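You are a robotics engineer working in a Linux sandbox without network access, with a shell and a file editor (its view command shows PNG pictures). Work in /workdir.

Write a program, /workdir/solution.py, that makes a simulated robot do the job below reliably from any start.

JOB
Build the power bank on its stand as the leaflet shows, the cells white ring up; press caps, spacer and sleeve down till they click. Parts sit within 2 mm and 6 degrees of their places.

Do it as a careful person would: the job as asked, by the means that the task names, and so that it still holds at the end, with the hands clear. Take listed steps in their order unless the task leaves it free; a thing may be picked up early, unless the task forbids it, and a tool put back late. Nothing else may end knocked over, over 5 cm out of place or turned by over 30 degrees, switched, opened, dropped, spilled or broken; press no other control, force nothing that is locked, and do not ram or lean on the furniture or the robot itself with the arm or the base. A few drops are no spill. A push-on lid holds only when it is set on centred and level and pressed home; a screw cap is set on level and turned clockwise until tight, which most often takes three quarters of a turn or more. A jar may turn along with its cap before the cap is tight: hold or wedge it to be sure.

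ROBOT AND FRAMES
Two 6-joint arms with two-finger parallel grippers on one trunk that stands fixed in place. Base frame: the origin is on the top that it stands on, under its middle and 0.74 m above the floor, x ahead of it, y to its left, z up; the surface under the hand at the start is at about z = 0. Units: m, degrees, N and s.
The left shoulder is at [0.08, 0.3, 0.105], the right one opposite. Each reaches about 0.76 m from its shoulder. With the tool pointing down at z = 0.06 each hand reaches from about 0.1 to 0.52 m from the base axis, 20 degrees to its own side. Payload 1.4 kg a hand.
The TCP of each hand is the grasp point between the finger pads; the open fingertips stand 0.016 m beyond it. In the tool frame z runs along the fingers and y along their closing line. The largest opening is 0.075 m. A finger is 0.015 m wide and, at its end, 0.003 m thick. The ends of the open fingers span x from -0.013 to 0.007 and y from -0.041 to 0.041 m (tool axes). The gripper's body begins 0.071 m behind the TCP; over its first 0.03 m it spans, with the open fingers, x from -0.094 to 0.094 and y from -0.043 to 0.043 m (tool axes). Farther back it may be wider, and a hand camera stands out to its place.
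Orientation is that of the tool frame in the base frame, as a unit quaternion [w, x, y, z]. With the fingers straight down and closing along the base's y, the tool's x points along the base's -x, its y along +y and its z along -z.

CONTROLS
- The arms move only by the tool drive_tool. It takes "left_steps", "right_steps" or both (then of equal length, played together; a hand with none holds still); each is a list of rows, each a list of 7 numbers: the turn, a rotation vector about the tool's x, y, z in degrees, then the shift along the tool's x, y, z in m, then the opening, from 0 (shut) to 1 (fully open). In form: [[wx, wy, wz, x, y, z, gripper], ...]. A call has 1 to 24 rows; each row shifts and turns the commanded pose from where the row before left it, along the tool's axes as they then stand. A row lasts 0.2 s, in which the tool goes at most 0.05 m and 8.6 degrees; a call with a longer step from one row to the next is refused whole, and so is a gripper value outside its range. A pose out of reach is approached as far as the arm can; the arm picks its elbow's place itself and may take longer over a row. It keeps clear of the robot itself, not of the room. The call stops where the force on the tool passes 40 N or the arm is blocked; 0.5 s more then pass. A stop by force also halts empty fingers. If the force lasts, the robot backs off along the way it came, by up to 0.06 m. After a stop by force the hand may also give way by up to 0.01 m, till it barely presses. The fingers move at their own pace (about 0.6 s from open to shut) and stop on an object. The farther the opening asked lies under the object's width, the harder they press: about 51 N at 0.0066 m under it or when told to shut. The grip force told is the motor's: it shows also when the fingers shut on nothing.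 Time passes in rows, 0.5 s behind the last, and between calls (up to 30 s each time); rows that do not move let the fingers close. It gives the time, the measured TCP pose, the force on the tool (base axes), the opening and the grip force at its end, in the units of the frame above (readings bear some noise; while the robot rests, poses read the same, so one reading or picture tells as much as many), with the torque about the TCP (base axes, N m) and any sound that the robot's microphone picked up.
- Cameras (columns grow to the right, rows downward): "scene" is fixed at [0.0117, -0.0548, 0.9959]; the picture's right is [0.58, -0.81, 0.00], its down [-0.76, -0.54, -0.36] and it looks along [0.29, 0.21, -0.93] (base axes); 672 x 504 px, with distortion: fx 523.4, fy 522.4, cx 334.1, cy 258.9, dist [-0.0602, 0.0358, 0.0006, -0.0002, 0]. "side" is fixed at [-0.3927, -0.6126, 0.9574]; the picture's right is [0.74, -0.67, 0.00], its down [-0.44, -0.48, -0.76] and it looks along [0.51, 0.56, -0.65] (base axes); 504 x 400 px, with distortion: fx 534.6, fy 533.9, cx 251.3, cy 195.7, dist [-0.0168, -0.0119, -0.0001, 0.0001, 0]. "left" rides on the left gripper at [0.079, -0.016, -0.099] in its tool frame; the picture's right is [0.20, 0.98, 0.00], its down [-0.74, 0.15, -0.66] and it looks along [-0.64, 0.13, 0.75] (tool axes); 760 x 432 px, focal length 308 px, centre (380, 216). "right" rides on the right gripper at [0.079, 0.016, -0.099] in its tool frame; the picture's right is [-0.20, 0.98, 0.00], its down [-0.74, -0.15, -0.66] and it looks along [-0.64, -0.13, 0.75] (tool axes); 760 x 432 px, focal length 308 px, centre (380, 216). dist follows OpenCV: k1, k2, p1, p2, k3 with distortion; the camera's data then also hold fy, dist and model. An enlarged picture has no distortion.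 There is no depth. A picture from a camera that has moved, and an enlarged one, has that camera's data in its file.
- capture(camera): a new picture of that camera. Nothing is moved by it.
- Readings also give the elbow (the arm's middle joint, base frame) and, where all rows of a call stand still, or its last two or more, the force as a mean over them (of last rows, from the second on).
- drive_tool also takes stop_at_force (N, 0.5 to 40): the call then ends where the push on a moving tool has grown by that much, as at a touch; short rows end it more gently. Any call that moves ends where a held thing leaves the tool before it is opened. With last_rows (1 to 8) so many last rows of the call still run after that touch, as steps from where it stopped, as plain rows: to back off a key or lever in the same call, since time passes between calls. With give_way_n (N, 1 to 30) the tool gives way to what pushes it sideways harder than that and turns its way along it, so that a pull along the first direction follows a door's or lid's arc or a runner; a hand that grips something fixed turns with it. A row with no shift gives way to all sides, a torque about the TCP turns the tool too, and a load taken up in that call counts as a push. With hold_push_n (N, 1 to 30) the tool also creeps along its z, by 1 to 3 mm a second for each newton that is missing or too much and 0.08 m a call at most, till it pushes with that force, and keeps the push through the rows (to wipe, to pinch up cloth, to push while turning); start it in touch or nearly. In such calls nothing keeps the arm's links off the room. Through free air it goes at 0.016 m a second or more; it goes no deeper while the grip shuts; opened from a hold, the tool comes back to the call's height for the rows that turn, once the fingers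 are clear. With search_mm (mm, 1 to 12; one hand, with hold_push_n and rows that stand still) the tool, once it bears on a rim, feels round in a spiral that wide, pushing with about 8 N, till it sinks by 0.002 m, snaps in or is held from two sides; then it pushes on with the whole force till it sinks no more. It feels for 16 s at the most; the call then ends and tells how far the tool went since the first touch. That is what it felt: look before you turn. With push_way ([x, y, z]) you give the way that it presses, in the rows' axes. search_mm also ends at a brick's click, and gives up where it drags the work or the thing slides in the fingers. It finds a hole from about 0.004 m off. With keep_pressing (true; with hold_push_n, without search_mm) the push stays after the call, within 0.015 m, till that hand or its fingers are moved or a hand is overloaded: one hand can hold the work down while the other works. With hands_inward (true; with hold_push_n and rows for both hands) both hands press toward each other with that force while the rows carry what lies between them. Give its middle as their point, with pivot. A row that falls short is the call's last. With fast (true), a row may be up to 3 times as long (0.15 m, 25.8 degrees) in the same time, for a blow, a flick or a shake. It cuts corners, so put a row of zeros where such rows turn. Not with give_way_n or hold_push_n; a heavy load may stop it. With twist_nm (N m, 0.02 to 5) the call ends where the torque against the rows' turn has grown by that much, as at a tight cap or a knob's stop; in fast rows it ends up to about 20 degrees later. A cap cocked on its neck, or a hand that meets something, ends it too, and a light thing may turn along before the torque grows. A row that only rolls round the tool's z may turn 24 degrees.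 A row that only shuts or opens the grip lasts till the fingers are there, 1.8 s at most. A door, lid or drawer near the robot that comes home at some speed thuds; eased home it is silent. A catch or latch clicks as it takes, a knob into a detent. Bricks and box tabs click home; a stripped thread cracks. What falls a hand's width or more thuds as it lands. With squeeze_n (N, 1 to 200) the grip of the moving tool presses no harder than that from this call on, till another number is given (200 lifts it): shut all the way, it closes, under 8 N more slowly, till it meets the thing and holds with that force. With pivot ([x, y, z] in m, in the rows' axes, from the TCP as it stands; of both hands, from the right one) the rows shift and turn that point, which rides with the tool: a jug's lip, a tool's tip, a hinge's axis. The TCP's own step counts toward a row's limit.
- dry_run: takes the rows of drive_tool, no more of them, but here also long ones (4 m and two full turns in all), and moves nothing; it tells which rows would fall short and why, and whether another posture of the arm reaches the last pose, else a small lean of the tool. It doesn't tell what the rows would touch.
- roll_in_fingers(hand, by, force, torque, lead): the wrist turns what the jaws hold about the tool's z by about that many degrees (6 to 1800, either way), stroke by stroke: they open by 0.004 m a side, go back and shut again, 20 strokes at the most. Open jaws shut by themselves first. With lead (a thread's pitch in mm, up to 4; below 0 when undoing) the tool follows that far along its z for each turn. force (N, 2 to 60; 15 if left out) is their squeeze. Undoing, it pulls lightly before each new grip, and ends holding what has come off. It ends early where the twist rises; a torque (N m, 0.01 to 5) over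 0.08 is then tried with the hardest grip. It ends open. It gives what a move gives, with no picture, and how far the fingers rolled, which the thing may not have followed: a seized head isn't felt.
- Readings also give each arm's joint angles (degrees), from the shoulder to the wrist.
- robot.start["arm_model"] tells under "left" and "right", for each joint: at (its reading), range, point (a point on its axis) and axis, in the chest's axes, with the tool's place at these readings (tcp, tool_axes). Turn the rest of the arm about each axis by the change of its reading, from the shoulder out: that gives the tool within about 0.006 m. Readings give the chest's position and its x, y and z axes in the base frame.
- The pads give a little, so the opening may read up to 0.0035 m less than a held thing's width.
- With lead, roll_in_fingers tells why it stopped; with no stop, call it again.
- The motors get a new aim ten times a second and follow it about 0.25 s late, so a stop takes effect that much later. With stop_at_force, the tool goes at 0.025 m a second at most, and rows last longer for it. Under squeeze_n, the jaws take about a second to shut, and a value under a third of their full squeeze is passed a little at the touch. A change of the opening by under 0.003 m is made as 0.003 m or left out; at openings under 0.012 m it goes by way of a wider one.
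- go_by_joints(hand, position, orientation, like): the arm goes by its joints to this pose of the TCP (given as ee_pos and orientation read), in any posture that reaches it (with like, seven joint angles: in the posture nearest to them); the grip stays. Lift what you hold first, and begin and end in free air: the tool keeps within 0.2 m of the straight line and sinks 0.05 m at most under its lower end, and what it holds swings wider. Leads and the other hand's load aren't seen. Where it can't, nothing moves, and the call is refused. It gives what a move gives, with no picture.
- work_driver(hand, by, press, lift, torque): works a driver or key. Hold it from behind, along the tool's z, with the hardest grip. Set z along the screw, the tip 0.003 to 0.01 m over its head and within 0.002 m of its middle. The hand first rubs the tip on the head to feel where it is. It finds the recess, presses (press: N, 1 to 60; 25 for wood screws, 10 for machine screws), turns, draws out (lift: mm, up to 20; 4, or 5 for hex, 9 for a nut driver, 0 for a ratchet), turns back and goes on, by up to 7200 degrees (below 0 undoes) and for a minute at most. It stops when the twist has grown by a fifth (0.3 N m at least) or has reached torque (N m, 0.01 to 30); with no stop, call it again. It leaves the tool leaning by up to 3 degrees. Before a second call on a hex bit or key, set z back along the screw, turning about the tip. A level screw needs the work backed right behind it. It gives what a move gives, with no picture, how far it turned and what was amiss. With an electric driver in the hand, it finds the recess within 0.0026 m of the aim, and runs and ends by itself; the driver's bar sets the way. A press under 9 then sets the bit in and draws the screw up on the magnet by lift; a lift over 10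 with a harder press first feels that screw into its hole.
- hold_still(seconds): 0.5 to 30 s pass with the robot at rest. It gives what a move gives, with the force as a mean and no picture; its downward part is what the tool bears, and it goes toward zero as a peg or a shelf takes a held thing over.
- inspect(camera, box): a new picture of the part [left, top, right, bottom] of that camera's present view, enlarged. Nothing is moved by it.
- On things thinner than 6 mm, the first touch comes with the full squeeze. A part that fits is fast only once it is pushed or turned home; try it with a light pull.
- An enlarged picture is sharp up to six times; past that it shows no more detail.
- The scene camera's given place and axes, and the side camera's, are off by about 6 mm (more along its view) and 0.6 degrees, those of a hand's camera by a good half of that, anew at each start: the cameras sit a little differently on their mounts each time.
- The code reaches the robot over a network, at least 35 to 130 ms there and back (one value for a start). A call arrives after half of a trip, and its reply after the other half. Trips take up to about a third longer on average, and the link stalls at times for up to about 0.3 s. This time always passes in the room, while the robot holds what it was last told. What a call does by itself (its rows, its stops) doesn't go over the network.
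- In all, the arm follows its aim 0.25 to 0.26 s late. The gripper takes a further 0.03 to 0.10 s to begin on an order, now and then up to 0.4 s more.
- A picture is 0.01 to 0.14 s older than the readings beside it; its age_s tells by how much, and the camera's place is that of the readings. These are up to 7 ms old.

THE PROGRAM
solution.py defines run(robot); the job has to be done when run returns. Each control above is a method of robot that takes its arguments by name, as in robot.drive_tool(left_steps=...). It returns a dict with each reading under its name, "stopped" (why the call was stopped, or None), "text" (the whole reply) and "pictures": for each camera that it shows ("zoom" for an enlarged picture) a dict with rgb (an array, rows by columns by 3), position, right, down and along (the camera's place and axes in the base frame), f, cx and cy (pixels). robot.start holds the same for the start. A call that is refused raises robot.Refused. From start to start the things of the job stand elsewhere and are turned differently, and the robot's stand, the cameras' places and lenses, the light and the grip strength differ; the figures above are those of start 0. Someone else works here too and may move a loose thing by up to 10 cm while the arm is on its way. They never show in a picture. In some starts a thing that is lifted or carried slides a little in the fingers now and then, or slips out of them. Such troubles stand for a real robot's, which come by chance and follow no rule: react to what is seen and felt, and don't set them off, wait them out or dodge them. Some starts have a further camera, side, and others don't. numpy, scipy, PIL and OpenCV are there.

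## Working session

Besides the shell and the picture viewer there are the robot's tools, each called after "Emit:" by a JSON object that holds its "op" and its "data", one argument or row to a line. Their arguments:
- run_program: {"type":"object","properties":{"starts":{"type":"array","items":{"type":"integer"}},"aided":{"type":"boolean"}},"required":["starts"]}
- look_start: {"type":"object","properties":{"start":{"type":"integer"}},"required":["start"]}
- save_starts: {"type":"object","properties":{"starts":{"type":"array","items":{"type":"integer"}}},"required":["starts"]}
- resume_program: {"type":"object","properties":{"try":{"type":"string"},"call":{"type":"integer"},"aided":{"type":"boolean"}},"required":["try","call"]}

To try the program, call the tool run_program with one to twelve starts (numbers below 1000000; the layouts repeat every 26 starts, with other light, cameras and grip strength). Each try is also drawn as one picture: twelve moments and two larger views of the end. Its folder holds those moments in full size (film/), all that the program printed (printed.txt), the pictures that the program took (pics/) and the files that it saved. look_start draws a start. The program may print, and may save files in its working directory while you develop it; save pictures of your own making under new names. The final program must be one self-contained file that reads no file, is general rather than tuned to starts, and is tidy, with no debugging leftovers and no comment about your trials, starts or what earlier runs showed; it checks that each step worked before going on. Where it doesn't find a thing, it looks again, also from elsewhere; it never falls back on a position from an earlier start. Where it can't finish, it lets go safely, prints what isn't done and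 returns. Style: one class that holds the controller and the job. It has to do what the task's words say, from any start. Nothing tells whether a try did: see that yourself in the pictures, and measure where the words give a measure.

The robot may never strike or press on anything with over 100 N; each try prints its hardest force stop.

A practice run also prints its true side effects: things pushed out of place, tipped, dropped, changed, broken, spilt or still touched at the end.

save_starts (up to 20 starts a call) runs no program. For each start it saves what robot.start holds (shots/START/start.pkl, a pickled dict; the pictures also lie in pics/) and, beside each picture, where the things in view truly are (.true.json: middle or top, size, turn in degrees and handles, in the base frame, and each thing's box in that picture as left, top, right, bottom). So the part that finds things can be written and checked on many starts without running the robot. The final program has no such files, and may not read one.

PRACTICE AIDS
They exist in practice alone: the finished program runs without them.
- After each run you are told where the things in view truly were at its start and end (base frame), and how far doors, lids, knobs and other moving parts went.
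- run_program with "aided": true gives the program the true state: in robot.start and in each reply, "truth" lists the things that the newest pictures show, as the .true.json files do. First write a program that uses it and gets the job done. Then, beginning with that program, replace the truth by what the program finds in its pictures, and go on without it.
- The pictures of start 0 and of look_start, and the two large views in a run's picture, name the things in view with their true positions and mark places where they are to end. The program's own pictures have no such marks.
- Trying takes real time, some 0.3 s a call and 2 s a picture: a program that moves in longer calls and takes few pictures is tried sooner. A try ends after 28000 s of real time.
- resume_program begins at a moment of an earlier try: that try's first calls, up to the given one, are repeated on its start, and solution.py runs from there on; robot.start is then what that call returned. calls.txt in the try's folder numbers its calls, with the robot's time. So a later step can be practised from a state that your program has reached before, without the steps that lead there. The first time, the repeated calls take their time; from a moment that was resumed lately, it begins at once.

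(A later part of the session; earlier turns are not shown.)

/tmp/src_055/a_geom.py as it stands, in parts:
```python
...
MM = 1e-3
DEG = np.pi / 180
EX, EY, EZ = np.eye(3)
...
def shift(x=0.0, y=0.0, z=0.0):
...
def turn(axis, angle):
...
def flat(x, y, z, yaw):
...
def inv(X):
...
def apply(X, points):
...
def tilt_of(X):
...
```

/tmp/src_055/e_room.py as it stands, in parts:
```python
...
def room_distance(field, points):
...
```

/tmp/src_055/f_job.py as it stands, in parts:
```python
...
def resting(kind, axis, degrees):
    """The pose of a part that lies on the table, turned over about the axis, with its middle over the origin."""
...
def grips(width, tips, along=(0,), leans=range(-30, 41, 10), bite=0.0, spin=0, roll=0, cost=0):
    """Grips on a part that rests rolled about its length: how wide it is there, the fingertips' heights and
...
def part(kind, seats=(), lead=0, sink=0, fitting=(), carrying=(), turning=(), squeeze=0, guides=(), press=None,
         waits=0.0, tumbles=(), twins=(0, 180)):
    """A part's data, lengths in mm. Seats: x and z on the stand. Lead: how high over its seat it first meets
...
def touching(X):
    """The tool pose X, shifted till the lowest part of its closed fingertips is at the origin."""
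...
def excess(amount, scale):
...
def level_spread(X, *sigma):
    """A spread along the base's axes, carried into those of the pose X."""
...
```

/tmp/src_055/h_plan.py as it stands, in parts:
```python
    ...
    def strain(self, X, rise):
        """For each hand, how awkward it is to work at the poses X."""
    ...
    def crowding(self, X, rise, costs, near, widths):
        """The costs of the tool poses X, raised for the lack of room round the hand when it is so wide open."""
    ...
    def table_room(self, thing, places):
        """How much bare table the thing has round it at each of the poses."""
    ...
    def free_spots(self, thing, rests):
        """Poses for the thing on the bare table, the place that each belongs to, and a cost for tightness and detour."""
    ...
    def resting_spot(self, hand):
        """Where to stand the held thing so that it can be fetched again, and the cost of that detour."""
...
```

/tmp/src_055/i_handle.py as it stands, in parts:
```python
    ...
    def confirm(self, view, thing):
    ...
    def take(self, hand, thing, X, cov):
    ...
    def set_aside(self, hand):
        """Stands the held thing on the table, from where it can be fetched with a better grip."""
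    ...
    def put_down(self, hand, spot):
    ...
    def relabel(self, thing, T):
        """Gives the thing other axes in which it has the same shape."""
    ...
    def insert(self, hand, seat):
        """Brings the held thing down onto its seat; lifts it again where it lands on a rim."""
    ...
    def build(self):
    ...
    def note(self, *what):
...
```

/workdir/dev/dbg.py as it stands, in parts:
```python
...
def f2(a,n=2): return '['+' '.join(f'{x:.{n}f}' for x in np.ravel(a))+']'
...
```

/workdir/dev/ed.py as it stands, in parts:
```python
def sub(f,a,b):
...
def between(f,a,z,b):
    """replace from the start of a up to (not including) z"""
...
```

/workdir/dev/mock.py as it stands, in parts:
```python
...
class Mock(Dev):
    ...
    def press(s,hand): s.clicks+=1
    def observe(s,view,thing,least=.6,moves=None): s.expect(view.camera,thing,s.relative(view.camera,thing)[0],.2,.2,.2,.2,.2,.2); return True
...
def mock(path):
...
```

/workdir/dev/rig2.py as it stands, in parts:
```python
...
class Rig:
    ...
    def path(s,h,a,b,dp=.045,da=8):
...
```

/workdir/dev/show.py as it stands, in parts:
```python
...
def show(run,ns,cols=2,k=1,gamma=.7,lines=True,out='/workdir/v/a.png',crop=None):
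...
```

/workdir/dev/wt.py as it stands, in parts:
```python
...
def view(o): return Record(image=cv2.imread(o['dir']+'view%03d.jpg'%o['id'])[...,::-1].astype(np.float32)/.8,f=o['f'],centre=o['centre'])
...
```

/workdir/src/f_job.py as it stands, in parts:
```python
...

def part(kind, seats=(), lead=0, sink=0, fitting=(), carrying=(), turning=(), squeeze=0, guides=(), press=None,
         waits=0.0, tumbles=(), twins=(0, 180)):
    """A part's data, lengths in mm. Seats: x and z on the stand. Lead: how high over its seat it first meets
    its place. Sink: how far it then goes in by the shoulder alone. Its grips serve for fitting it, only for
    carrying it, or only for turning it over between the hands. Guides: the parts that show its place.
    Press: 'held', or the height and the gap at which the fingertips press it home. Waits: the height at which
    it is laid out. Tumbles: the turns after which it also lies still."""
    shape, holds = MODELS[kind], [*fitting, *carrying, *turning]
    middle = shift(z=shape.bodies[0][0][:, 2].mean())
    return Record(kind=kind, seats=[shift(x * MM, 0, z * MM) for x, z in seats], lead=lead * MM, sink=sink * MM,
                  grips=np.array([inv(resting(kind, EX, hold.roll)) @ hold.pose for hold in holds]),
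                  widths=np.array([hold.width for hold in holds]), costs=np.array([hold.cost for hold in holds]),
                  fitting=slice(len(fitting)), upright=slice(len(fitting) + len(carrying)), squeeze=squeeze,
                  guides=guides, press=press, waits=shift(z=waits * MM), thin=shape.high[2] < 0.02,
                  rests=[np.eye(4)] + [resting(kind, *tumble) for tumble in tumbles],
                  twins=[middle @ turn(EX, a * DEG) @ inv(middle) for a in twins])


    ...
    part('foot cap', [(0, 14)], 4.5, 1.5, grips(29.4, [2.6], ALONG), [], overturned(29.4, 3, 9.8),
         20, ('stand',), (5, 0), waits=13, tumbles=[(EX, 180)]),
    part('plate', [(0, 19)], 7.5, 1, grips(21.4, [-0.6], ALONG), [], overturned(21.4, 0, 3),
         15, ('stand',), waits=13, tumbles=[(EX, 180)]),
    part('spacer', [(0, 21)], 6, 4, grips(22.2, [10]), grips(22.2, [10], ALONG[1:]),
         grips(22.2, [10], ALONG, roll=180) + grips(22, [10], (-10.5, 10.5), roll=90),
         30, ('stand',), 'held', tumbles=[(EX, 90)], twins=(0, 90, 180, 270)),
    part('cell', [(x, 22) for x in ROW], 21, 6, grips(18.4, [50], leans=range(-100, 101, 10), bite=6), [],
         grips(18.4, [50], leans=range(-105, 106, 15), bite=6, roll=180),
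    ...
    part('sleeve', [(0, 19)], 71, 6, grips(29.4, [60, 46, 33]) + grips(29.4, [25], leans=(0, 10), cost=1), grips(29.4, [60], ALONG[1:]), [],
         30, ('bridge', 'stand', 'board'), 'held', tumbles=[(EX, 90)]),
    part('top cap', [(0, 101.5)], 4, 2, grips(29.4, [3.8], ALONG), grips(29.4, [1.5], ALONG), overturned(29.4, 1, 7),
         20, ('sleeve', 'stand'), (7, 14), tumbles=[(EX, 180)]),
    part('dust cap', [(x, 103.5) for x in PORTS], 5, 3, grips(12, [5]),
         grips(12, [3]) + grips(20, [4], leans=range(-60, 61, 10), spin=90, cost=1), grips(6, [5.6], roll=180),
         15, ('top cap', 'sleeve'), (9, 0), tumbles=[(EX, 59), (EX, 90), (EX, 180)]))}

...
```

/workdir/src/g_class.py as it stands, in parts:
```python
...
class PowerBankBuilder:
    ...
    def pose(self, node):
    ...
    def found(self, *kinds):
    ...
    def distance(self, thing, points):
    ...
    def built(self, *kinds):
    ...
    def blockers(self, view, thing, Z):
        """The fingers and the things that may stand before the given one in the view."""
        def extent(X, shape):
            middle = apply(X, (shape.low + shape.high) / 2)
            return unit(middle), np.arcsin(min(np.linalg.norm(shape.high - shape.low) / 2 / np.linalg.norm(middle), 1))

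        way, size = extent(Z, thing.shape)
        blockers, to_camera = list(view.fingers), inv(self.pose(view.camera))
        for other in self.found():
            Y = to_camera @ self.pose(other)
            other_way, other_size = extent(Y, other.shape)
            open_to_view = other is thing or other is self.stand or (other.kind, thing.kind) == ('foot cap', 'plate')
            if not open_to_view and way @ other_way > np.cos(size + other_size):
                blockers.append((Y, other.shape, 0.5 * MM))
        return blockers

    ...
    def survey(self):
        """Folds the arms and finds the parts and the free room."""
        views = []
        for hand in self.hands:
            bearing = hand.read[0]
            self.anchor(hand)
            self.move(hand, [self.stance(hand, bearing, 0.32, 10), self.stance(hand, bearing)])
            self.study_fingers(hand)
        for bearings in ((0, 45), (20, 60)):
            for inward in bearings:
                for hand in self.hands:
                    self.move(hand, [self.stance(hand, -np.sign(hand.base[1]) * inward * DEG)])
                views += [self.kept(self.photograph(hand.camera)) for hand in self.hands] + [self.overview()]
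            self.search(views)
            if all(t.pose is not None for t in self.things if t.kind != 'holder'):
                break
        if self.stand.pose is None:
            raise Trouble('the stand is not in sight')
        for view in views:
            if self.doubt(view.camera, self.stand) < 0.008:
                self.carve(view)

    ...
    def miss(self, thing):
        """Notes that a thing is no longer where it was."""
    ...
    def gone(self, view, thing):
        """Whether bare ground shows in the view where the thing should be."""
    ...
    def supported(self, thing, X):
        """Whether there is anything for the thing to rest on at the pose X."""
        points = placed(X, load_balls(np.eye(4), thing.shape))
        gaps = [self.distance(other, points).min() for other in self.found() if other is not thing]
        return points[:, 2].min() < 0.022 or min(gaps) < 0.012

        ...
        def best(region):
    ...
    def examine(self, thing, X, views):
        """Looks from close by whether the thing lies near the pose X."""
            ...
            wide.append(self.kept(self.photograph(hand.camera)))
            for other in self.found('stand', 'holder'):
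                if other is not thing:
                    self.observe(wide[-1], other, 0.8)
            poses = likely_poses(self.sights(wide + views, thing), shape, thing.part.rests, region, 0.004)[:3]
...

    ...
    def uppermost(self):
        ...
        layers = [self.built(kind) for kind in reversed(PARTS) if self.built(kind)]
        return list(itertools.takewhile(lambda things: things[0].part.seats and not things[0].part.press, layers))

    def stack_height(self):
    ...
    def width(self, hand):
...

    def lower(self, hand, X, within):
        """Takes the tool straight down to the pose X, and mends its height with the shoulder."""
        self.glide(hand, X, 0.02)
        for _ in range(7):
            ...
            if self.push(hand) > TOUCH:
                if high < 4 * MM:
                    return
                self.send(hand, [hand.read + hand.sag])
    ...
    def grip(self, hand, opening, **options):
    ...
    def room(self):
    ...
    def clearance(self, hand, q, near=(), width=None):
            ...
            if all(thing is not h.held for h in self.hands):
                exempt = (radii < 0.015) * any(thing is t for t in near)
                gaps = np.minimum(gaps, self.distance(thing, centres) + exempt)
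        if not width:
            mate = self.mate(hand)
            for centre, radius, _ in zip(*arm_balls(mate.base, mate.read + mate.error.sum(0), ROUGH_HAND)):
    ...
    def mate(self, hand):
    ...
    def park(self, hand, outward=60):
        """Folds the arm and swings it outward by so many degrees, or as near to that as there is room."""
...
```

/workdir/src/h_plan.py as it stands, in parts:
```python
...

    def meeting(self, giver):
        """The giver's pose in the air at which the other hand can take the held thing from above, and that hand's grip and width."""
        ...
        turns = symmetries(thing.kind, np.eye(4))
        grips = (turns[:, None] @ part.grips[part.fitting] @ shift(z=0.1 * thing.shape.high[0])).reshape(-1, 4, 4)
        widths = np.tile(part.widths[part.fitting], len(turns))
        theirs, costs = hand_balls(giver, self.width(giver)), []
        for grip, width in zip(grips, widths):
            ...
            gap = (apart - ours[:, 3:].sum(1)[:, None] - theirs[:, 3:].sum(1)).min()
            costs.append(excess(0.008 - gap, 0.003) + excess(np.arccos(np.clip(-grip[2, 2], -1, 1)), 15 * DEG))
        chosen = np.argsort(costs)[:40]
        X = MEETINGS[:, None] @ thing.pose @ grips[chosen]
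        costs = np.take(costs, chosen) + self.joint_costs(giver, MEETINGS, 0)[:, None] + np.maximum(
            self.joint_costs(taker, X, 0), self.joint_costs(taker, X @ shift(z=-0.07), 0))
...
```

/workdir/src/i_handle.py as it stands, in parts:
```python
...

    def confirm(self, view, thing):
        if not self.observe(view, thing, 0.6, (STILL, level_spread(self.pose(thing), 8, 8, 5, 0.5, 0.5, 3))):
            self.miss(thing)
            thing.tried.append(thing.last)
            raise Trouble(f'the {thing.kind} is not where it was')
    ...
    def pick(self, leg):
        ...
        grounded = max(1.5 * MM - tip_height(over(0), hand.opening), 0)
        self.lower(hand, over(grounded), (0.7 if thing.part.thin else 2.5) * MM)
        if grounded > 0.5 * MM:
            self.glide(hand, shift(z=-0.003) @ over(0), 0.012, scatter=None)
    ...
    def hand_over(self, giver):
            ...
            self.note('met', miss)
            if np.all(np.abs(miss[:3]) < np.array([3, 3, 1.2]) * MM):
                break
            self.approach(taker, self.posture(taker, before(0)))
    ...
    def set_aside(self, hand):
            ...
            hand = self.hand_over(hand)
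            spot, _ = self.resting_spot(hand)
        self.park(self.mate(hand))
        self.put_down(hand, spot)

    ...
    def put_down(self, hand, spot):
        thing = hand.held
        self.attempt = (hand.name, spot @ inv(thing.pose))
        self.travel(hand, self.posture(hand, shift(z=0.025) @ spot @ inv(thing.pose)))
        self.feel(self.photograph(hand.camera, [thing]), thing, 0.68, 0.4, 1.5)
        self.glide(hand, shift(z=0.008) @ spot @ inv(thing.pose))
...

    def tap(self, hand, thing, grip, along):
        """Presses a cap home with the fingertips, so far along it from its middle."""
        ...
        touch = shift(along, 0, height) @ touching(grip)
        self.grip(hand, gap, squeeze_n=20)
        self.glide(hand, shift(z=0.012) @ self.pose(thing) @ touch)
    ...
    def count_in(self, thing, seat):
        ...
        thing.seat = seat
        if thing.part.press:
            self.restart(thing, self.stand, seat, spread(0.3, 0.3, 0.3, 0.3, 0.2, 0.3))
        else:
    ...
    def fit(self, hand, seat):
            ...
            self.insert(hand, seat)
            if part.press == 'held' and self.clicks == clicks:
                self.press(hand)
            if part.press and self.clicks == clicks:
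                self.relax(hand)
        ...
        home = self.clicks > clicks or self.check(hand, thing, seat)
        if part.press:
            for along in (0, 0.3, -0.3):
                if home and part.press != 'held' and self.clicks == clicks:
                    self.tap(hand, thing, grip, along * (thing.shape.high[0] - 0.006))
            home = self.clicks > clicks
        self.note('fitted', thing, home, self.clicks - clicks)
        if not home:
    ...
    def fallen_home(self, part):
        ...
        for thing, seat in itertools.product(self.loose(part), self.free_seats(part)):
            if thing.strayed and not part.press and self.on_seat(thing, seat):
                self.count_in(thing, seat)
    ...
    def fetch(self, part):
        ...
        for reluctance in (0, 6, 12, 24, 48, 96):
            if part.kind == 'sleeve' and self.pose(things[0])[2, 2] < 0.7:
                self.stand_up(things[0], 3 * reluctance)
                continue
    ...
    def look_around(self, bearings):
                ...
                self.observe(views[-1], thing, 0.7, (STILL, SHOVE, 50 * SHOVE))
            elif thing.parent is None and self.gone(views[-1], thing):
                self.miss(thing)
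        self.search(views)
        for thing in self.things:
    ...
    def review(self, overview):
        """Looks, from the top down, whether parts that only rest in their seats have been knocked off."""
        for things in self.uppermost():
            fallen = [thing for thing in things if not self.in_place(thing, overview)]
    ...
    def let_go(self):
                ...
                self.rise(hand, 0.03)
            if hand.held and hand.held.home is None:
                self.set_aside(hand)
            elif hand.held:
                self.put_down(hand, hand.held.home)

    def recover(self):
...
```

View /workdir/v/b.png

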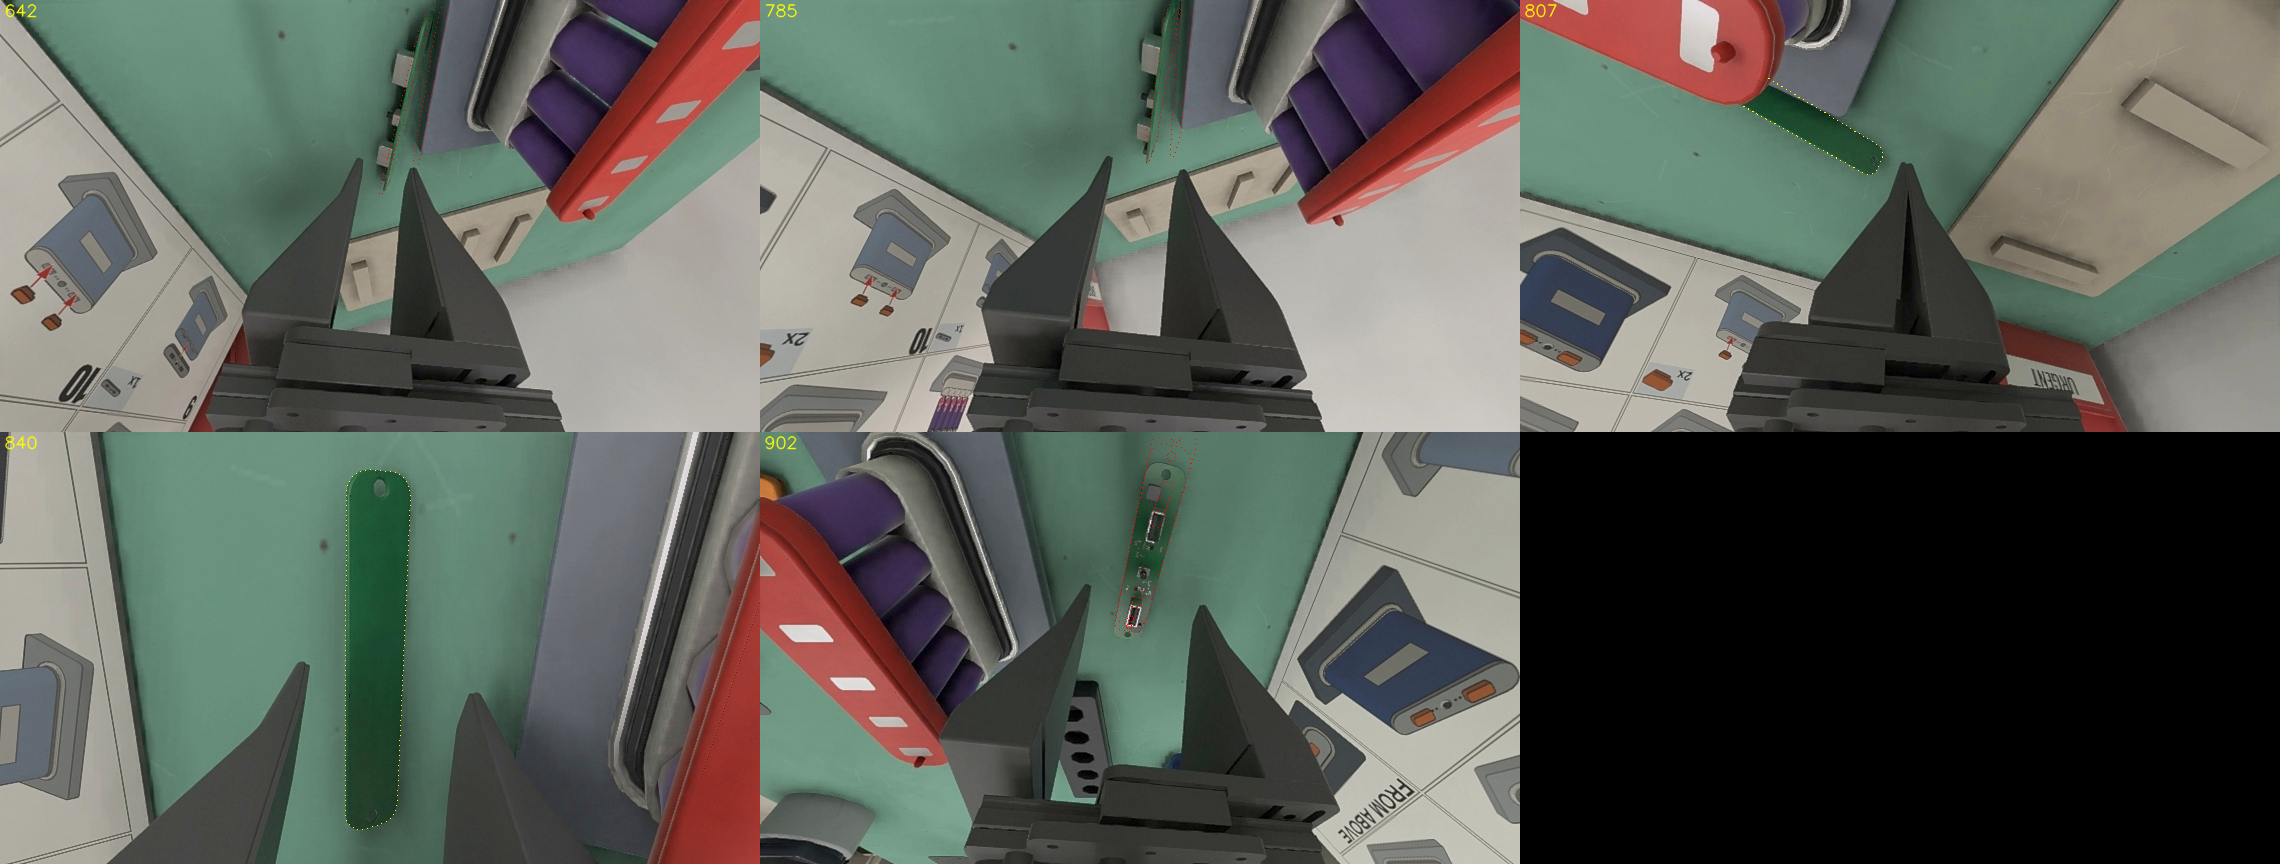

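View /workdir/v/a.png

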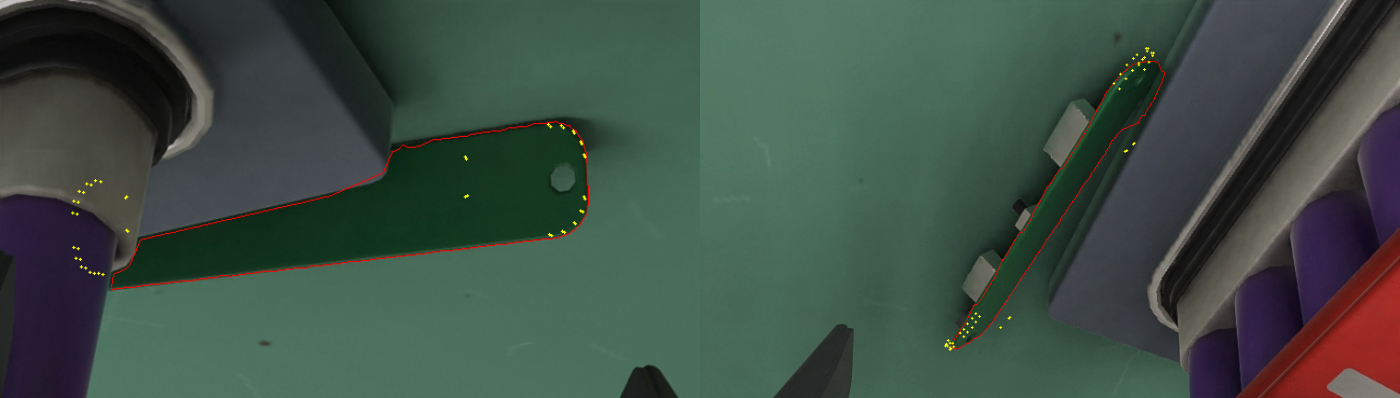

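```bash
cd /workdir; cat /tmp/pp.py; python3 /tmp/ps.py spacer | tail -32
```

```text
import sys; sys.path.insert(0,'/workdir/dev')
from dbg import *
def moves(run):
    with open(f'/workdir/runs/{run}/moves.pkl','rb') as f:
        while True:
            try: yield pickle.load(f)
            except EOFError: return
for arg in sys.argv[1:]:
    run,a,b=arg.split(','); X0=None; print('==',arg)
    for m in moves(run):
        if int(a)<=m['n']<=int(b) and ({'press','sink','relax'}&set(m['who'])):
            X=forward(BASES[m['hand']],m['r1'])
            if X0 is None: X0=forward(BASES[m['hand']],m['r0']); print('q',f2(m['r0']/DEG,0))
            R=X0[:3,:3]
            print(m['n'],m['who'][1],'d',f2(offset(X0,X)/U,1),'Ftool',f2(R.T@m['F'],0),'T',f2(R.T@m['T'],1),'dq',f2((m['r1']-m['aims'][-1])/DEG,1))
....046_start20 286 OK  F30 dz3.6 left lean -20 [-0.5 0.0 2.2 -0.6 1.3 -0.1]
.046_start24 145 OK  F29 dz14.5 left lean -0 [1.4 -1.8 3.1 0.2 -0.2 0.1]
..................053_start73 166 BAD F40 dz5.1 left lean 0 [-2.5 -0.7 2.6 0.0 1.4 -0.1]
053_start73 224 BAD F35 dz6.7 left lean -21 [-0.0 -0.3 2.2 0.0 0.5 0.3]
053_start73 284 BAD F38 dz5.6 left lean -10 [0.0 -0.4 2.3 -0.1 0.9 0.1]
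.053_start74 158 BAD F36 dz5.4 left lean -0 [-1.7 1.4 3.1 2.3 0.6 0.5]
.............055_start100 185 BAD F34 dz4.1 left lean -10 [-0.5 -0.0 2.7 -3.4 1.1 0.5]
.055_start101 388 BAD F37 dz8.7 left lean -21 [-0.1 -0.8 1.9 -0.5 0.4 0.1]
.....055_start97 126 OK  F28 dz12.8 left lean 10 [-1.9 0.5 2.5 0.3 0.3 -0.1]
.055_start99 195 BAD F35 dz10.1 left lean -20 [0.1 -0.3 1.9 -0.0 0.9 -0.2]
```

```bash
cd /workdir; cat /tmp/ps.py; python3 /tmp/pp.py 055_start100,170,190 055_start99,180,200 | cut -c1-170; grep -h "grip strength\|finger_force" runs/055_start100/log.txt | head -3
```

```text
import glob,re,sys
kind=sys.argv[1]
for p in sorted(glob.glob('runs/0[45]*/log.txt')):
    if p<'runs/046': continue
    seq=[];plan='';mis=''
    for l in open(p):
        w=l.split()
        if ' PLAN ' in l: seq=[]; plan=l
        elif ' misfit '+kind in l and not seq: mis=l[l.index('['):l.index(']')+1]
        elif len(w)>1 and w[1]=='press': seq.append((float(w[3]),float(w[4])))
        elif ' fitted '+kind in l and seq:
            ok='True' in l
            if not ok or seq[-1][0]>26 or len(sys.argv)>2: print(p[5:-8],w[0],'OK ' if ok else 'BAD','F%.0f'%seq[-1][0],'dz%.1f'%(seq[0][1]-seq[-1][1]),re.search(r'(left|right)',plan).group(1),re.search(r'lean \S+',plan).group(0),mis)
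            else: print('.',end='')
== 055_start100,170,190
q [-10 -18 50 65 8 74]
170 sink d [-0.3 0.0 0.2 0.7 0.2 0.1] Ftool [-1 -2 -9] T [-0.2 -0.3 0.0] dq [-0.3 -1.3 -1.5 0.9 0.2 -0.2]
173 press d [-0.2 0.3 0.5 0.8 0.4 0.1] Ftool [1 -2 -11] T [-0.2 -0.3 0.0] dq [-0.3 -1.5 -2.2 1.9 0.3 -0.2]
175 press d [-0.3 0.5 1.2 1.0 0.4 0.2] Ftool [-1 -3 -16] T [-0.2 -0.2 0.1] dq [-0.3 -1.7 -2.9 2.9 0.3 -0.2]
176 press d [-0.3 0.3 1.9 1.1 0.6 0.2] Ftool [-3 -2 -19] T [-0.3 -0.0 0.0] dq [-0.4 -1.9 -3.4 4.0 0.4 -0.3]
177 press d [-0.4 -0.1 3.0 1.4 0.7 0.2] Ftool [-5 -5 -24] T [-0.3 -0.0 0.0] dq [-0.4 -2.1 -4.0 5.0 0.4 -0.3]
178 press d [-0.1 -1.6 4.1 1.7 0.7 0.3] Ftool [-4 -5 -27] T [-0.3 -0.1 0.1] dq [-0.4 -2.7 -4.3 6.2 0.4 -0.3]
179 press d [-0.4 -1.6 4.3 1.6 1.0 0.4] Ftool [-3 -6 -31] T [-0.3 -0.3 0.1] dq [-0.7 -3.2 -4.8 7.3 0.6 -0.5]
180 press d [-0.4 -1.2 4.5 1.6 1.3 0.5] Ftool [-4 -9 -35] T [-0.3 -0.3 0.2] dq [-1.0 -3.5 -5.5 8.4 0.9 -0.7]
181 press d [-0.2 0.2 0.4 0.9 1.2 0.5] Ftool [-0 -0 -7] T [-0.2 -0.1 0.0] dq [-1.1 -4.8 -6.7 10.2 1.0 -0.7]
182 relax d [-0.3 -0.1 0.3 1.0 1.3 0.6] Ftool [0 -2 -6] T [-0.2 -0.1 0.0] dq [-0.3 0.8 -0.1 0.4 -0.0 -0.0]
== 055_start99,180,200
q [-6 13 26 73 -1 -0]
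180 press d [-0.9 -0.1 0.4 0.0 -0.1 -0.1] Ftool [2 1 -13] T [-0.1 -0.0 -0.0] dq [-0.4 -2.3 -2.1 3.3 -0.1 -0.5]
181 press d [-1.3 0.2 0.5 -0.1 -0.2 -0.1] Ftool [2 -1 -18] T [-0.1 0.0 0.0] dq [-0.4 -2.8 -2.5 4.2 0.0 -0.5]
182 press d [-1.7 -0.1 0.7 -0.1 -0.1 -0.0] Ftool [2 -0 -19] T [-0.0 -0.1 -0.0] dq [-0.5 -3.1 -3.1 5.1 0.0 -0.5]
183 press d [-1.8 -0.1 1.6 -0.1 0.2 -0.0] Ftool [2 1 -23] T [-0.0 -0.3 -0.0] dq [-0.5 -3.2 -3.5 6.0 0.0 -0.5]
184 press d [-0.5 -0.1 2.3 -0.1 0.5 -0.0] Ftool [3 -0 -25] T [-0.0 -0.3 0.0] dq [-0.5 -3.7 -3.7 7.0 0.0 -0.5]
185 press d [-0.9 -0.1 2.2 -0.1 0.5 -0.0] Ftool [2 1 -29] T [-0.0 -0.2 -0.0] dq [-0.5 -4.1 -4.2 7.9 0.0 -0.5]
186 press d [-0.9 -0.1 3.0 -0.1 0.8 -0.0] Ftool [1 -1 -32] T [0.0 -0.2 0.0] dq [-0.5 -4.4 -4.6 8.8 0.0 -0.5]
187 press d [-1.0 -0.0 4.5 -0.1 1.3 -0.0] Ftool [2 -0 -32] T [-0.0 -0.2 -0.0] dq [-0.5 -4.4 -4.9 9.7 0.0 -0.5]
188 press d [-1.4 -0.0 6.0 -0.2 1.7 -0.0] Ftool [2 -1 -34] T [-0.1 -0.2 0.0] dq [-0.5 -4.4 -5.3 10.5 0.0 -0.5]
189 press d [-1.7 -0.0 8.4 -0.2 2.1 -0.0] Ftool [0 -0 -35] T [-0.0 0.1 -0.0] dq [-0.5 -4.5 -5.4 11.1 0.0 -0.5]
190 press d [-1.7 0.0 9.3 -0.2 2.4 -0.0] Ftool [0 -0 -38] T [-0.0 -0.0 0.0] dq [-0.5 -4.8 -5.8 12.0 0.0 -0.5]
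191 press d [-1.1 0.6 5.0 -0.2 2.1 -0.1] Ftool [-0 -1 -7] T [-0.1 -0.3 0.0] dq [-0.4 -5.8 -6.7 13.7 0.1 -0.5]
192 relax d [-1.1 1.2 4.8 -0.1 2.0 -0.3] Ftool [-1 -0 -6] T [0.0 -0.2 -0.0] dq [0.0 0.7 -0.2 0.3 -0.1 -0.3]
```

```bash
cd /workdir; cat dev/ed.py; grep -n "\.press\b" src/*.py dev/*.py | cut -c1-160; cat > /tmp/e1.py <<'E'
import sys; sys.path.insert(0,'/workdir/dev')
from ed import *
# ---- parts
sub('f','''squeeze=0, guides=(), press=None,
         waits=0.0, tumbles=(), twins=(0, 180)):''','''squeeze=0, guides=(), pushed=False,
         taps=(), waits=0.0, tumbles=(), twins=(0, 180)):''')
sub('f','''    Press: 'held', or the height and the gap at which the fingertips press it home. Waits: the height at which
    it is laid out. Tumbles: the turns after which it also lies still."""''','''    Pushed: it is pressed home while held. Taps: x, z and the gap at which the fingertips press it home.
    Waits: the height at which it is laid out. Tumbles: the turns after which it also lies still."""''')
sub('f','''guides=guides, press=press, waits=shift(z=waits * MM), thin=shape.high[2] < 0.02,''','''guides=guides, pushed=pushed, taps=np.multiply(taps, MM), snaps=pushed or bool(taps),
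                  waits=shift(z=waits * MM), thin=shape.high[2] < 0.02,''')
sub('f',"""20, ('stand',), (5, 0), waits=13""","""20, ('stand',), taps=[(x, 5, 0) for x in (0, 15, -15)], waits=13""")
sub('f','''6, 4, grips(22.2, [10]), grips(22.2, [10], ALONG[1:]),
         grips(22.2, [10], ALONG, roll=180) + grips(22, [10], (-10.5, 10.5), roll=90),
         30, ('stand',), 'held', tumbles''','''6, 4, grips(22.2, [10]) + grips(22.2, [17], cost=3),
         grips(22.2, [10], ALONG[1:]) + grips(22.2, [17], ALONG[1:], cost=3),
         grips(22.2, [10], ALONG, roll=180) + grips(22, [10], (-10.5, 10.5), roll=90),
         30, ('stand',), True, [(x, 22, 8) for x in (10.5, -10.5)], tumbles''')
sub('f','''grips(18.4, [50], leans=range(-100, 101, 10), bite=6), [],''','''grips(18.4, [50], leans=range(-40, 41, 10), bite=6),
         grips(18.4, [50], leans=[*range(-100, -49, 10), *range(50, 101, 10)], bite=6),''')
sub('f',"""30, ('bridge', 'stand', 'board'), 'held', tumbles""","""30, ('bridge', 'stand', 'board'), True, tumbles""")
sub('f',"""20, ('sleeve', 'stand'), (7, 14), tumbles""","""20, ('sleeve', 'stand'), taps=[(x, 7, 14) for x in (0, 15, -15)], tumbles""")
sub('f',"""15, ('top cap', 'sleeve'), (9, 0), tumbles""","""15, ('top cap', 'sleeve'), taps=[(x, 9, 0) for x in (0, 1, -1)], tumbles""")
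sub('g','''not things[0].part.press, layers''','''not things[0].part.snaps, layers''')
between('i','''    def tap(self''','''        self.grip(hand, gap, squeeze_n=20)''','''    def tap(self, hand, thing, grip, along, height, gap):
        """Presses a part home with the fingertips."""
        touch = shift(along, 0, height) @ touching(grip)
''')
sub('i','''        if thing.part.press:
            self.restart''','''        if thing.part.snaps:
            self.restart''')
sub('i','''            if part.press == 'held' and self.clicks == clicks:
                self.press(hand)
            if part.press and self.clicks == clicks:''','''            if part.pushed and self.clicks == clicks:
                self.press(hand)
            if part.snaps and self.clicks == clicks:''')
sub('i','''        if part.press:
            for along in (0, 0.3, -0.3):
                if home and part.press != 'held' and self.clicks == clicks:
                    self.tap(hand, thing, grip, along * (thing.shape.high[0] - 0.006))
            home = self.clicks > clicks
''','''        for tap in part.taps:
            if home and self.clicks == clicks:
                self.tap(hand, thing, grip, *tap)
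        if part.snaps:
            home = self.clicks > clicks
''')
sub('i','''thing.strayed and not part.press and''','''thing.strayed and not part.snaps and''')
# ---- seeing
sub('g','''            open_to_view = other is thing or other is self.stand or (other.kind, thing.kind) == ('foot cap', 'plate')
''','''            open_to_view = other is thing or other is self.stand and aloft or (other.kind, thing.kind) == ('foot cap', 'plate')
''')
sub('g','''        blockers, to_camera = list(view.fingers), inv(self.pose(view.camera))
''','''        blockers, to_camera = list(view.fingers), inv(self.pose(view.camera))
        aloft = thing.parent is not None or apply(self.pose(thing), thing.shape.corners)[:, 2].min() > 0.008
''')
sub('g','''        """Whether there is anything for the thing to rest on at the pose X."""
''','''        """Whether there is room for the thing at the pose X, and anything for it to rest on."""
        if room_distance(self.room(), apply(X, thing.shape.middle)[None] + 0.02 * EZ) < -0.005:
            return False
''')
sub('g','''            for other in self.found('stand', 'holder'):
                if other is not thing:
''','''            for other in self.found():
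                nearby = other.kind in ('stand', 'holder') or self.distance(other, apply(X, shape.middle)) < 0.08
                if nearby and other is not thing and other.parent is None:
''')
sub('g','''                exempt = (radii < 0.015) * any(thing is t for t in near)
                gaps = np.minimum(gaps, self.distance(thing, centres) + exempt)
''','''                exempt = (radii < 0.015) * any(thing is t for t in near)
                topples = thing.kind == 'cell' and thing.parent is None and abs(thing.pose[2, 2]) > 0.7
                gaps = np.minimum(gaps, self.distance(thing, centres) + exempt - 3 * MM * topples)
''')
sub('g','''    def lower(self, hand, X, within):
        """Takes the tool straight down to the pose X, and mends its height with the shoulder."""''','''    def lower(self, hand, X, within, short=4 * MM):
        """Takes the tool straight down to the pose X, and mends its height with the shoulder. It may stop
        short by so much where it meets something."""''')
sub('g','''                if high < 4 * MM:
                    return''','''                if high < short:
                    return''')
sub('i','''(0.7 if thing.part.thin else 2.5) * MM)
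''','''(0.7 if thing.part.thin else 2.5) * MM, max(depth / 2, 4 * MM))
''')
sub('i','''    def confirm(self, view, thing):
        if not self.observe(view, thing, 0.6, (STILL,''','''    def confirm(self, view, thing):
        """Misses a thing that doesn't show. Where it was missed before and found again, less of it has to."""
        least = 0.45 if any(self.distance(thing, place) < 0 for place in thing.tried) else 0.6
        if not self.observe(view, thing, least, (STILL,''')
sub('i','''            elif thing.parent is None and self.gone(views[-1], thing):
                self.miss(thing)
''','''            elif thing.parent is None:
                pushed = level_spread(self.pose(thing), 5, 5, 0.1, 0.1, 0.1, 6)
                if not self.observe(views[-1], thing, 0.8, (STILL, pushed)) and self.gone(views[-1], thing):
                    self.miss(thing)
''')
sub('i','''        """Looks, from the top down, whether parts that only rest in their seats have been knocked off."""
''','''        """Looks, from the top down, whether uncovered parts that only rest in their seats have been knocked off."""
        top = apply(self.pose(self.stand), EZ * self.stack_height())
        if any(self.distance(thing, top) < 0.005 for thing in self.found() if thing.seat is None):
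            return
''')
# ---- hand-over, letting go
sub('h','''part.grips[part.fitting] @ shift(z=0.1''','''part.grips[part.upright] @ shift(z=0.1''')
sub('h','''        widths = np.tile(part.widths[part.fitting], len(turns))
''','''        widths, extras = (np.tile(values[part.upright], len(turns)) for values in (part.widths, part.costs))
''')
sub('h','''            costs.append(excess(0.008 - gap, 0.003) + excess(np.arccos(np.clip(-grip[2, 2], -1, 1)), 15 * DEG))
''','''            costs.append(excess(0.008 - gap, 0.003) + excess(-gap, MM) + excess(tilt_of(grip @ DOWN), 15 * DEG))
        costs = extras + costs
''')
sub('h','''costs = np.take(costs, chosen) + self''','''costs = costs[chosen] + self''')
sub('i','''            if np.all(np.abs(miss[:3]) < np.array([3, 3, 1.2]) * MM):
''','''            if np.all(np.abs(miss[:3]) < np.array([3, 3, 1.2]) * MM) or np.linalg.norm(miss[:3]) > 0.012:
''')
sub('h','''    def meeting(self, giver):''','''    def easy_spot(self, hand):
        """Where to lay the held thing down whichever way up the hand can, though upright is best."""
        thing = hand.held
        rests = [np.eye(4), resting(thing.kind, EX, 180)] + thing.part.rests[1:] * (thing.kind != 'sleeve')
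        spots, _, tight = self.free_spots(thing, [turn(EZ, a * DEG) @ rest for a in range(0, 360, 30) for rest in rests])
        X = spots @ inv(thing.pose)
        costs = self.strain(X, 0.025) + tight + 10 * (1 - spots[:, 2, 2])
        costs[int(hand is self.hands[0])] = np.inf
        return spots[self.crowding(X, 0.025, costs, [thing], self.width(hand) + 0.014).min(0).argmin()]

    def meeting(self, giver):''')
sub('i','''            if hand.held and hand.held.home is None:
                self.set_aside(hand)
            elif hand.held:
                self.put_down(hand, hand.held.home)
''','''        for hand in self.hands:
            if hand.held:
                self.put_down(hand, self.easy_spot(hand) if hand.held.home is None else hand.held.home)
''')
sub('i','''        spot, _ = self.resting_spot(hand)
        self.park(self.mate(hand))
        self.put_down''','''        spot, _ = self.resting_spot(hand)
        self.put_down''')
sub('i','''        self.attempt = (hand.name, spot @ inv(thing.pose))
''','''        self.attempt = (hand.name, spot @ inv(thing.pose))
        self.park(self.mate(hand))
''')
sub('i','''            if part.kind == 'sleeve' and self.pose(things[0])[2, 2] < 0.7:
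''','''            if part.kind == 'sleeve' and self.pose(things[0])[2, 2] < -0.7:
                self.relabel(things[0], ENDS[1])
            if part.kind == 'sleeve' and self.pose(things[0])[2, 2] < 0.7:
''')
E
python3 /tmp/e1.py; grep -n "\.press\b" src/*.py dev/*.py | cut -c1-160; grep -n "def tilt_of" -A3 src/a_geom.py; cat dev/mall.py; sed -n 1,200p dev/mock.py
```

```text
def sub(f,a,b):
    import glob
    f=glob.glob('/workdir/src/'+f+'*.py')[0]
    s=open(f).read(); assert s.count(a)==1,(f,a[:60],s.count(a)); open(f,'w').write(s.replace(a,b))
def between(f,a,z,b):
    """replace from the start of a up to (not including) z"""
    import glob
    f=glob.glob('/workdir/src/'+f+'*.py')[0]
    s=open(f).read(); assert s.count(a)==1,(f,a[:60],s.count(a)); i=s.index(a); j=s.index(z,i+1) if z else len(s); open(f,'w').write(s[:i]+b+s[j:])
src/g_class.py:495:        return list(itertools.takewhile(lambda things: things[0].part.seats and not things[0].part.press, layers))
src/i_handle.py:378:        height, gap = np.multiply(thing.part.press, MM)
src/i_handle.py:385:        self.press(hand)
src/i_handle.py:410:        if thing.part.press:
src/i_handle.py:421:            if part.press == 'held' and self.clicks == clicks:
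src/i_handle.py:422:                self.press(hand)
src/i_handle.py:423:            if part.press and self.clicks == clicks:
src/i_handle.py:434:        if part.press:
src/i_handle.py:436:                if home and part.press != 'held' and self.clicks == clicks:
src/i_handle.py:460:            if thing.strayed and not part.press and self.on_seat(thing, seat):
dev/fallback_041.py:1876:        height, gap = np.multiply(thing.part.press, MM)
dev/fallback_041.py:1884:        self.press(hand)
dev/fallback_041.py:1907:        if part.press == 'held' and self.clicks == clicks:
dev/fallback_041.py:1908:            self.press(hand)
dev/fallback_041.py:1911:        if part.press:
dev/fallback_041.py:1912:            for along in (0, 0.3, -0.3) * (home and part.press != 'held'):
dev/fallback_041.py:1919:        if part.press:
dev/fallback_050.py:2222:        height, gap = np.multiply(thing.part.press, MM)
dev/fallback_050.py:2229:        self.press(hand)
dev/fallback_050.py:2253:            if part.press == 'held' and self.clicks == clicks:
dev/fallback_050.py:2254:                self.press(hand)
dev/fallback_050.py:2255:            if part.press and self.clicks == clicks:
dev/fallback_050.py:2266:        if part.press:
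dev/fallback_050.py:2268:                if home and part.press != 'held' and self.clicks == clicks:
dev/fallback_050.py:2274:        if part.press:
dev/fallback_050.py:2331:            if things and (part.press or not part.seats):
dev/final_v0.py:1683:        height, gap = np.multiply(thing.part.press, MM)
dev/final_v0.py:1691:        self.press(hand)
dev/final_v0.py:1714:        if part.press == 'held' and self.clicks == clicks:
dev/final_v0.py:1715:            self.press(hand)
dev/final_v0.py:1718:        if part.press:
dev/final_v0.py:1719:            for along in (0, 0.3, -0.3) * (home and part.press != 'held'):
dev/final_v0.py:1726:        if part.press:
dev/steps.py:49:    if force: LOG('click',b.press(h,force)); b.look(h,[t]+guides(b,t)); where(b,t,seat,'pressed')
src/i_handle.py:386:        self.press(hand)
src/i_handle.py:423:                self.press(hand)
dev/fallback_041.py:1876:        height, gap = np.multiply(thing.part.press, MM)
dev/fallback_041.py:1884:        self.press(hand)
dev/fallback_041.py:1907:        if part.press == 'held' and self.clicks == clicks:
dev/fallback_041.py:1908:            self.press(hand)
dev/fallback_041.py:1911:        if part.press:
dev/fallback_041.py:1912:            for along in (0, 0.3, -0.3) * (home and part.press != 'held'):
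dev/fallback_041.py:1919:        if part.press:
dev/fallback_050.py:2222:        height, gap = np.multiply(thing.part.press, MM)
dev/fallback_050.py:2229:        self.press(hand)
dev/fallback_050.py:2253:            if part.press == 'held' and self.clicks == clicks:
dev/fallback_050.py:2254:                self.press(hand)
dev/fallback_050.py:2255:            if part.press and self.clicks == clicks:
dev/fallback_050.py:2266:        if part.press:
dev/fallback_050.py:2268:                if home and part.press != 'held' and self.clicks == clicks:
dev/fallback_050.py:2274:        if part.press:
dev/fallback_050.py:2331:            if things and (part.press or not part.seats):
dev/final_v0.py:1683:        height, gap = np.multiply(thing.part.press, MM)
dev/final_v0.py:1691:        self.press(hand)
dev/final_v0.py:1714:        if part.press == 'held' and self.clicks == clicks:
dev/final_v0.py:1715:            self.press(hand)
dev/final_v0.py:1718:        if part.press:
dev/final_v0.py:1719:            for along in (0, 0.3, -0.3) * (home and part.press != 'held'):
dev/final_v0.py:1726:        if part.press:
dev/steps.py:49:    if force: LOG('click',b.press(h,force)); b.look(h,[t]+guides(b,t)); where(b,t,seat,'pressed')
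83:def tilt_of(X):
84-    return np.arccos(np.clip(X[2, 2], -1, 1))
85-
86-
from mock import *
import collections
seen={}
for p in sorted(glob.glob('runs/0[45]*/state_survey.pkl')): seen[int(p.split('start')[1].split('/')[0])%26]=p
for k in sorted(seen)[int(sys.argv[1])::2]:
    b=mock(seen[k]); N=collections.Counter(); note=b.note; C=[]
    def n(w,*a):
        N[w]+=1; note(w,*a)
        if w=='plan' and a[0].effort>10: C.append('%s %.0f'%(a[0].thing.kind,a[0].effort))
    b.note=n
    try: b.build()
    except Exception as e: print(k,repr(e)[:80])
    print(k,seen[k].split('/')[1],b.robot.n,{w:N[w] for w in('plan','WAYOUT','TROUBLE','meeting') if N[w]},C,flush=True)
from ana import *
import dbg
dbg._log[0]=open('/tmp/mock.log','w')
import inspect
exec(inspect.getsource(inverse).replace('def inverse','def inverse2').replace('0.98','0.9999'))
class Fake:
    Refused=KeyError
    def __init__(s,b):
        s.b=b; s.n=0; s.r=dict(b.reading); s.cmd={h.name:forward(h.base,h.aim) for h in b.hands}; s.q={h.name:h.read.copy() for h in b.hands}
    def dry_run(s,**kw): return dict(text='')
    def go_by_joints(s,**kw): return dict(s.r,text='')
    def drive_tool(s,**kw):
        s.n+=1
        for h in BASES:
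            rows=kw.get(h+'_steps',[]); assert len(rows)<=24
            for r in rows:
                assert np.linalg.norm(r[:3])<=8.6 and np.linalg.norm(r[3:6])<=.05 and 0<=r[6]<=1,r
                s.cmd[h]=nudge(s.cmd[h],np.r_[r[3:6],np.array(r[:3])*DEG]); c=inverse2(BASES[h],s.cmd[h])
                if not slack(c)>-1.5*DEG: LOG('OUT OF REACH',f2(c/DEG)); s.r['text']='out of reach'; s.cmd[h]=forward(BASES[h],s.q[h]); return dict(s.r)
                s.q[h]=np.clip(s.q[h],c-FRICTION,c+FRICTION); s.r['clock']+=.2
                s.r[h+'_width']=r[6]*.075 if r[6] else getattr(s.b,'expected',0)
            q=s.q[h]/DEG*SIGNS[h]+[0,0,90,0,90,0]; s.r[h+'_joint angles']=list(np.insert(q,2,0).round(1))
        s.r['text']=''; s.r['stopped']=None; return dict(s.r)
class Mock(Dev):
    def photograph(s,camera,things=()): s.robot.n+=1; return Record(camera=camera)
    def read_label(s,v,t): pass
    def study_fingers(s,h): pass
    def press(s,hand): s.clicks+=1
    def observe(s,view,thing,least=.6,moves=None): s.expect(view.camera,thing,s.relative(view.camera,thing)[0],.2,.2,.2,.2,.2,.2); return True
    def carve(s,v): pass
    def count_parts(s,v): pass
    def close_on(s,hand,thing,w,*a): s.expected=w; return super().close_on(hand,thing,w,*a)
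    def snap(s,t): pass
def mock(path):
    b=Mock.load(None,path); b.robot=Fake(b); return b
```

```bash
cd /workdir; export OMP_NUM_THREADS=1; cat > dev/mstray.py <<'E'
from mock import *
import collections,time
# mstray.py kind rest(axis,deg) n seed : a part lies at a random place; what does the planner do
kind=sys.argv[1]; axis,deg=eval(sys.argv[2]); dice=np.random.default_rng(int(sys.argv[4]))
order=[k for k in PARTS if PARTS[k].seats]; prev=order[order.index(kind)-1].replace(' ','')+('5' if kind=='bridge' else '1')
if kind=='cell': prev='cell%d'
paths=sorted(glob.glob('runs/05[0-9]*/state_%s.pkl'%(prev%2 if '%' in prev else prev)))
Mock.look_around=lambda s,b:None
def miss(s,t): t.strayed=True
Mock.miss=miss
for i in range(int(sys.argv[3])):
    p=paths[dice.integers(len(paths))]; b=mock(p); b.troubles[:]=10
    L=[t for t in b.found(kind) if t.seat is None]
    if not L: continue
    t=L[0]
    for o in L[1:]: o.seat=None
    while True:
        X=flat(*(b.pose(b.stand)[:2,3]+dice.normal(0,.09,2)),0,dice.uniform(0,6.3))@resting(kind,axis,deg)
        if b.table_room(t,X[None])[0]>-.005: break
    t.pose=X; t.strayed=True; b.loose=lambda part:[t]
    S=[]; note=b.note
    def n(w,*a):
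        note(w,*a)
        if w=='plan': S.append('%s%.0f/%.0f%s'%(a[0].hand.name[0],a[0].effort,a[0].cost,'!' if a[0].seat is not None else ''))
        if w=='WAYOUT' and a[2]: S.append('rake')
        if w=='meeting': S.append('meet%.0f'%(a[1]*1e3))
        if w=='TROUBLE': S.append('<%s>'%a[0])
    b.note=n; k=len(b.built()); b.wanted=lambda:[PARTS[kind]]*(len(b.built())==k); t0=time.time()
    import io,contextlib
    try:
        with contextlib.redirect_stdout(io.StringIO()): b.build()
    except Exception as e: S.append(repr(e)[:60])
    print(p.split('/')[1],f2(X[:2,3]*1e3,0),' '.join(S),'%.0fs'%(time.time()-t0),flush=True)
E
(python3 dev/mstray.py cell "(EY,90)" 12 1 > /tmp/o1 2>&1 &) ; python3 dev/mstray.py spacer "(EX,90)" 8 1; sleep 20; cat /tmp/o1
```

```text
054_start86 [429 111] l1/31 meet11 l0/0! 3s
054_start87 [283 232] l1/32 meet7 r1/2! 2s
053_start64 [317 231] l1/31 meet7 r0/1! 2s
055_start102 [376 238] l1/32 meet11 l0/1! 2s
054_start84 [95 -89] r1/31 meet12 r0/0! 3s
053_start59 [377 249] l1/31 meet7 l0/0! 3s
055_start95 [224 139] l1/31 meet10 r0/1! 3s
053_start71 [352 455] l5/36 meet7 l0/1! 3s
054_start85 [149 118] l1/23 l3/21 l0/0! AttributeError("'types.SimpleNamespace' object has no attrib 4s
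054_start86 [263 53] r3/16 l0/0! AttributeError("'types.SimpleNamespace' object has no attrib 2s
055_start101 [426 140] l0/24 l3/22 l0/0! AttributeError("'types.SimpleNamespace' object has no attrib 4s
055_start96 [247 267] l0/31 l3/22 l0/1! AttributeError("'types.SimpleNamespace' object has no attrib 3s
053_start77 [317 89] r4/17 l0/0! AttributeError("'types.SimpleNamespace' object has no attrib 2s
055_start94 [353 194] l0/30 l3/22 l0/0! AttributeError("'types.SimpleNamespace' object has no attrib 3s
053_start65 [435 187] l4/16 l0/0! AttributeError("'types.SimpleNamespace' object has no attrib 2s
054_start81 [302 114] l26/60 rake r6/29 l0/4! AttributeError("'types.SimpleNamespace' object has no attrib 6s
053_start61 [264 133] l3/15 l0/0! AttributeError("'types.SimpleNamespace' object has no attrib 2s
055_start102 [270 170] l3/16 l0/1! AttributeError("'types.SimpleNamespace' object has no attrib 2s
053_start74 [278 266] l4/18 l0/2! AttributeError("'types.SimpleNamespace' object has no attrib 2s
053_start61 [324 -32] l4/16 l0/0! AttributeError("'types.SimpleNamespace' object has no attrib 2s
```

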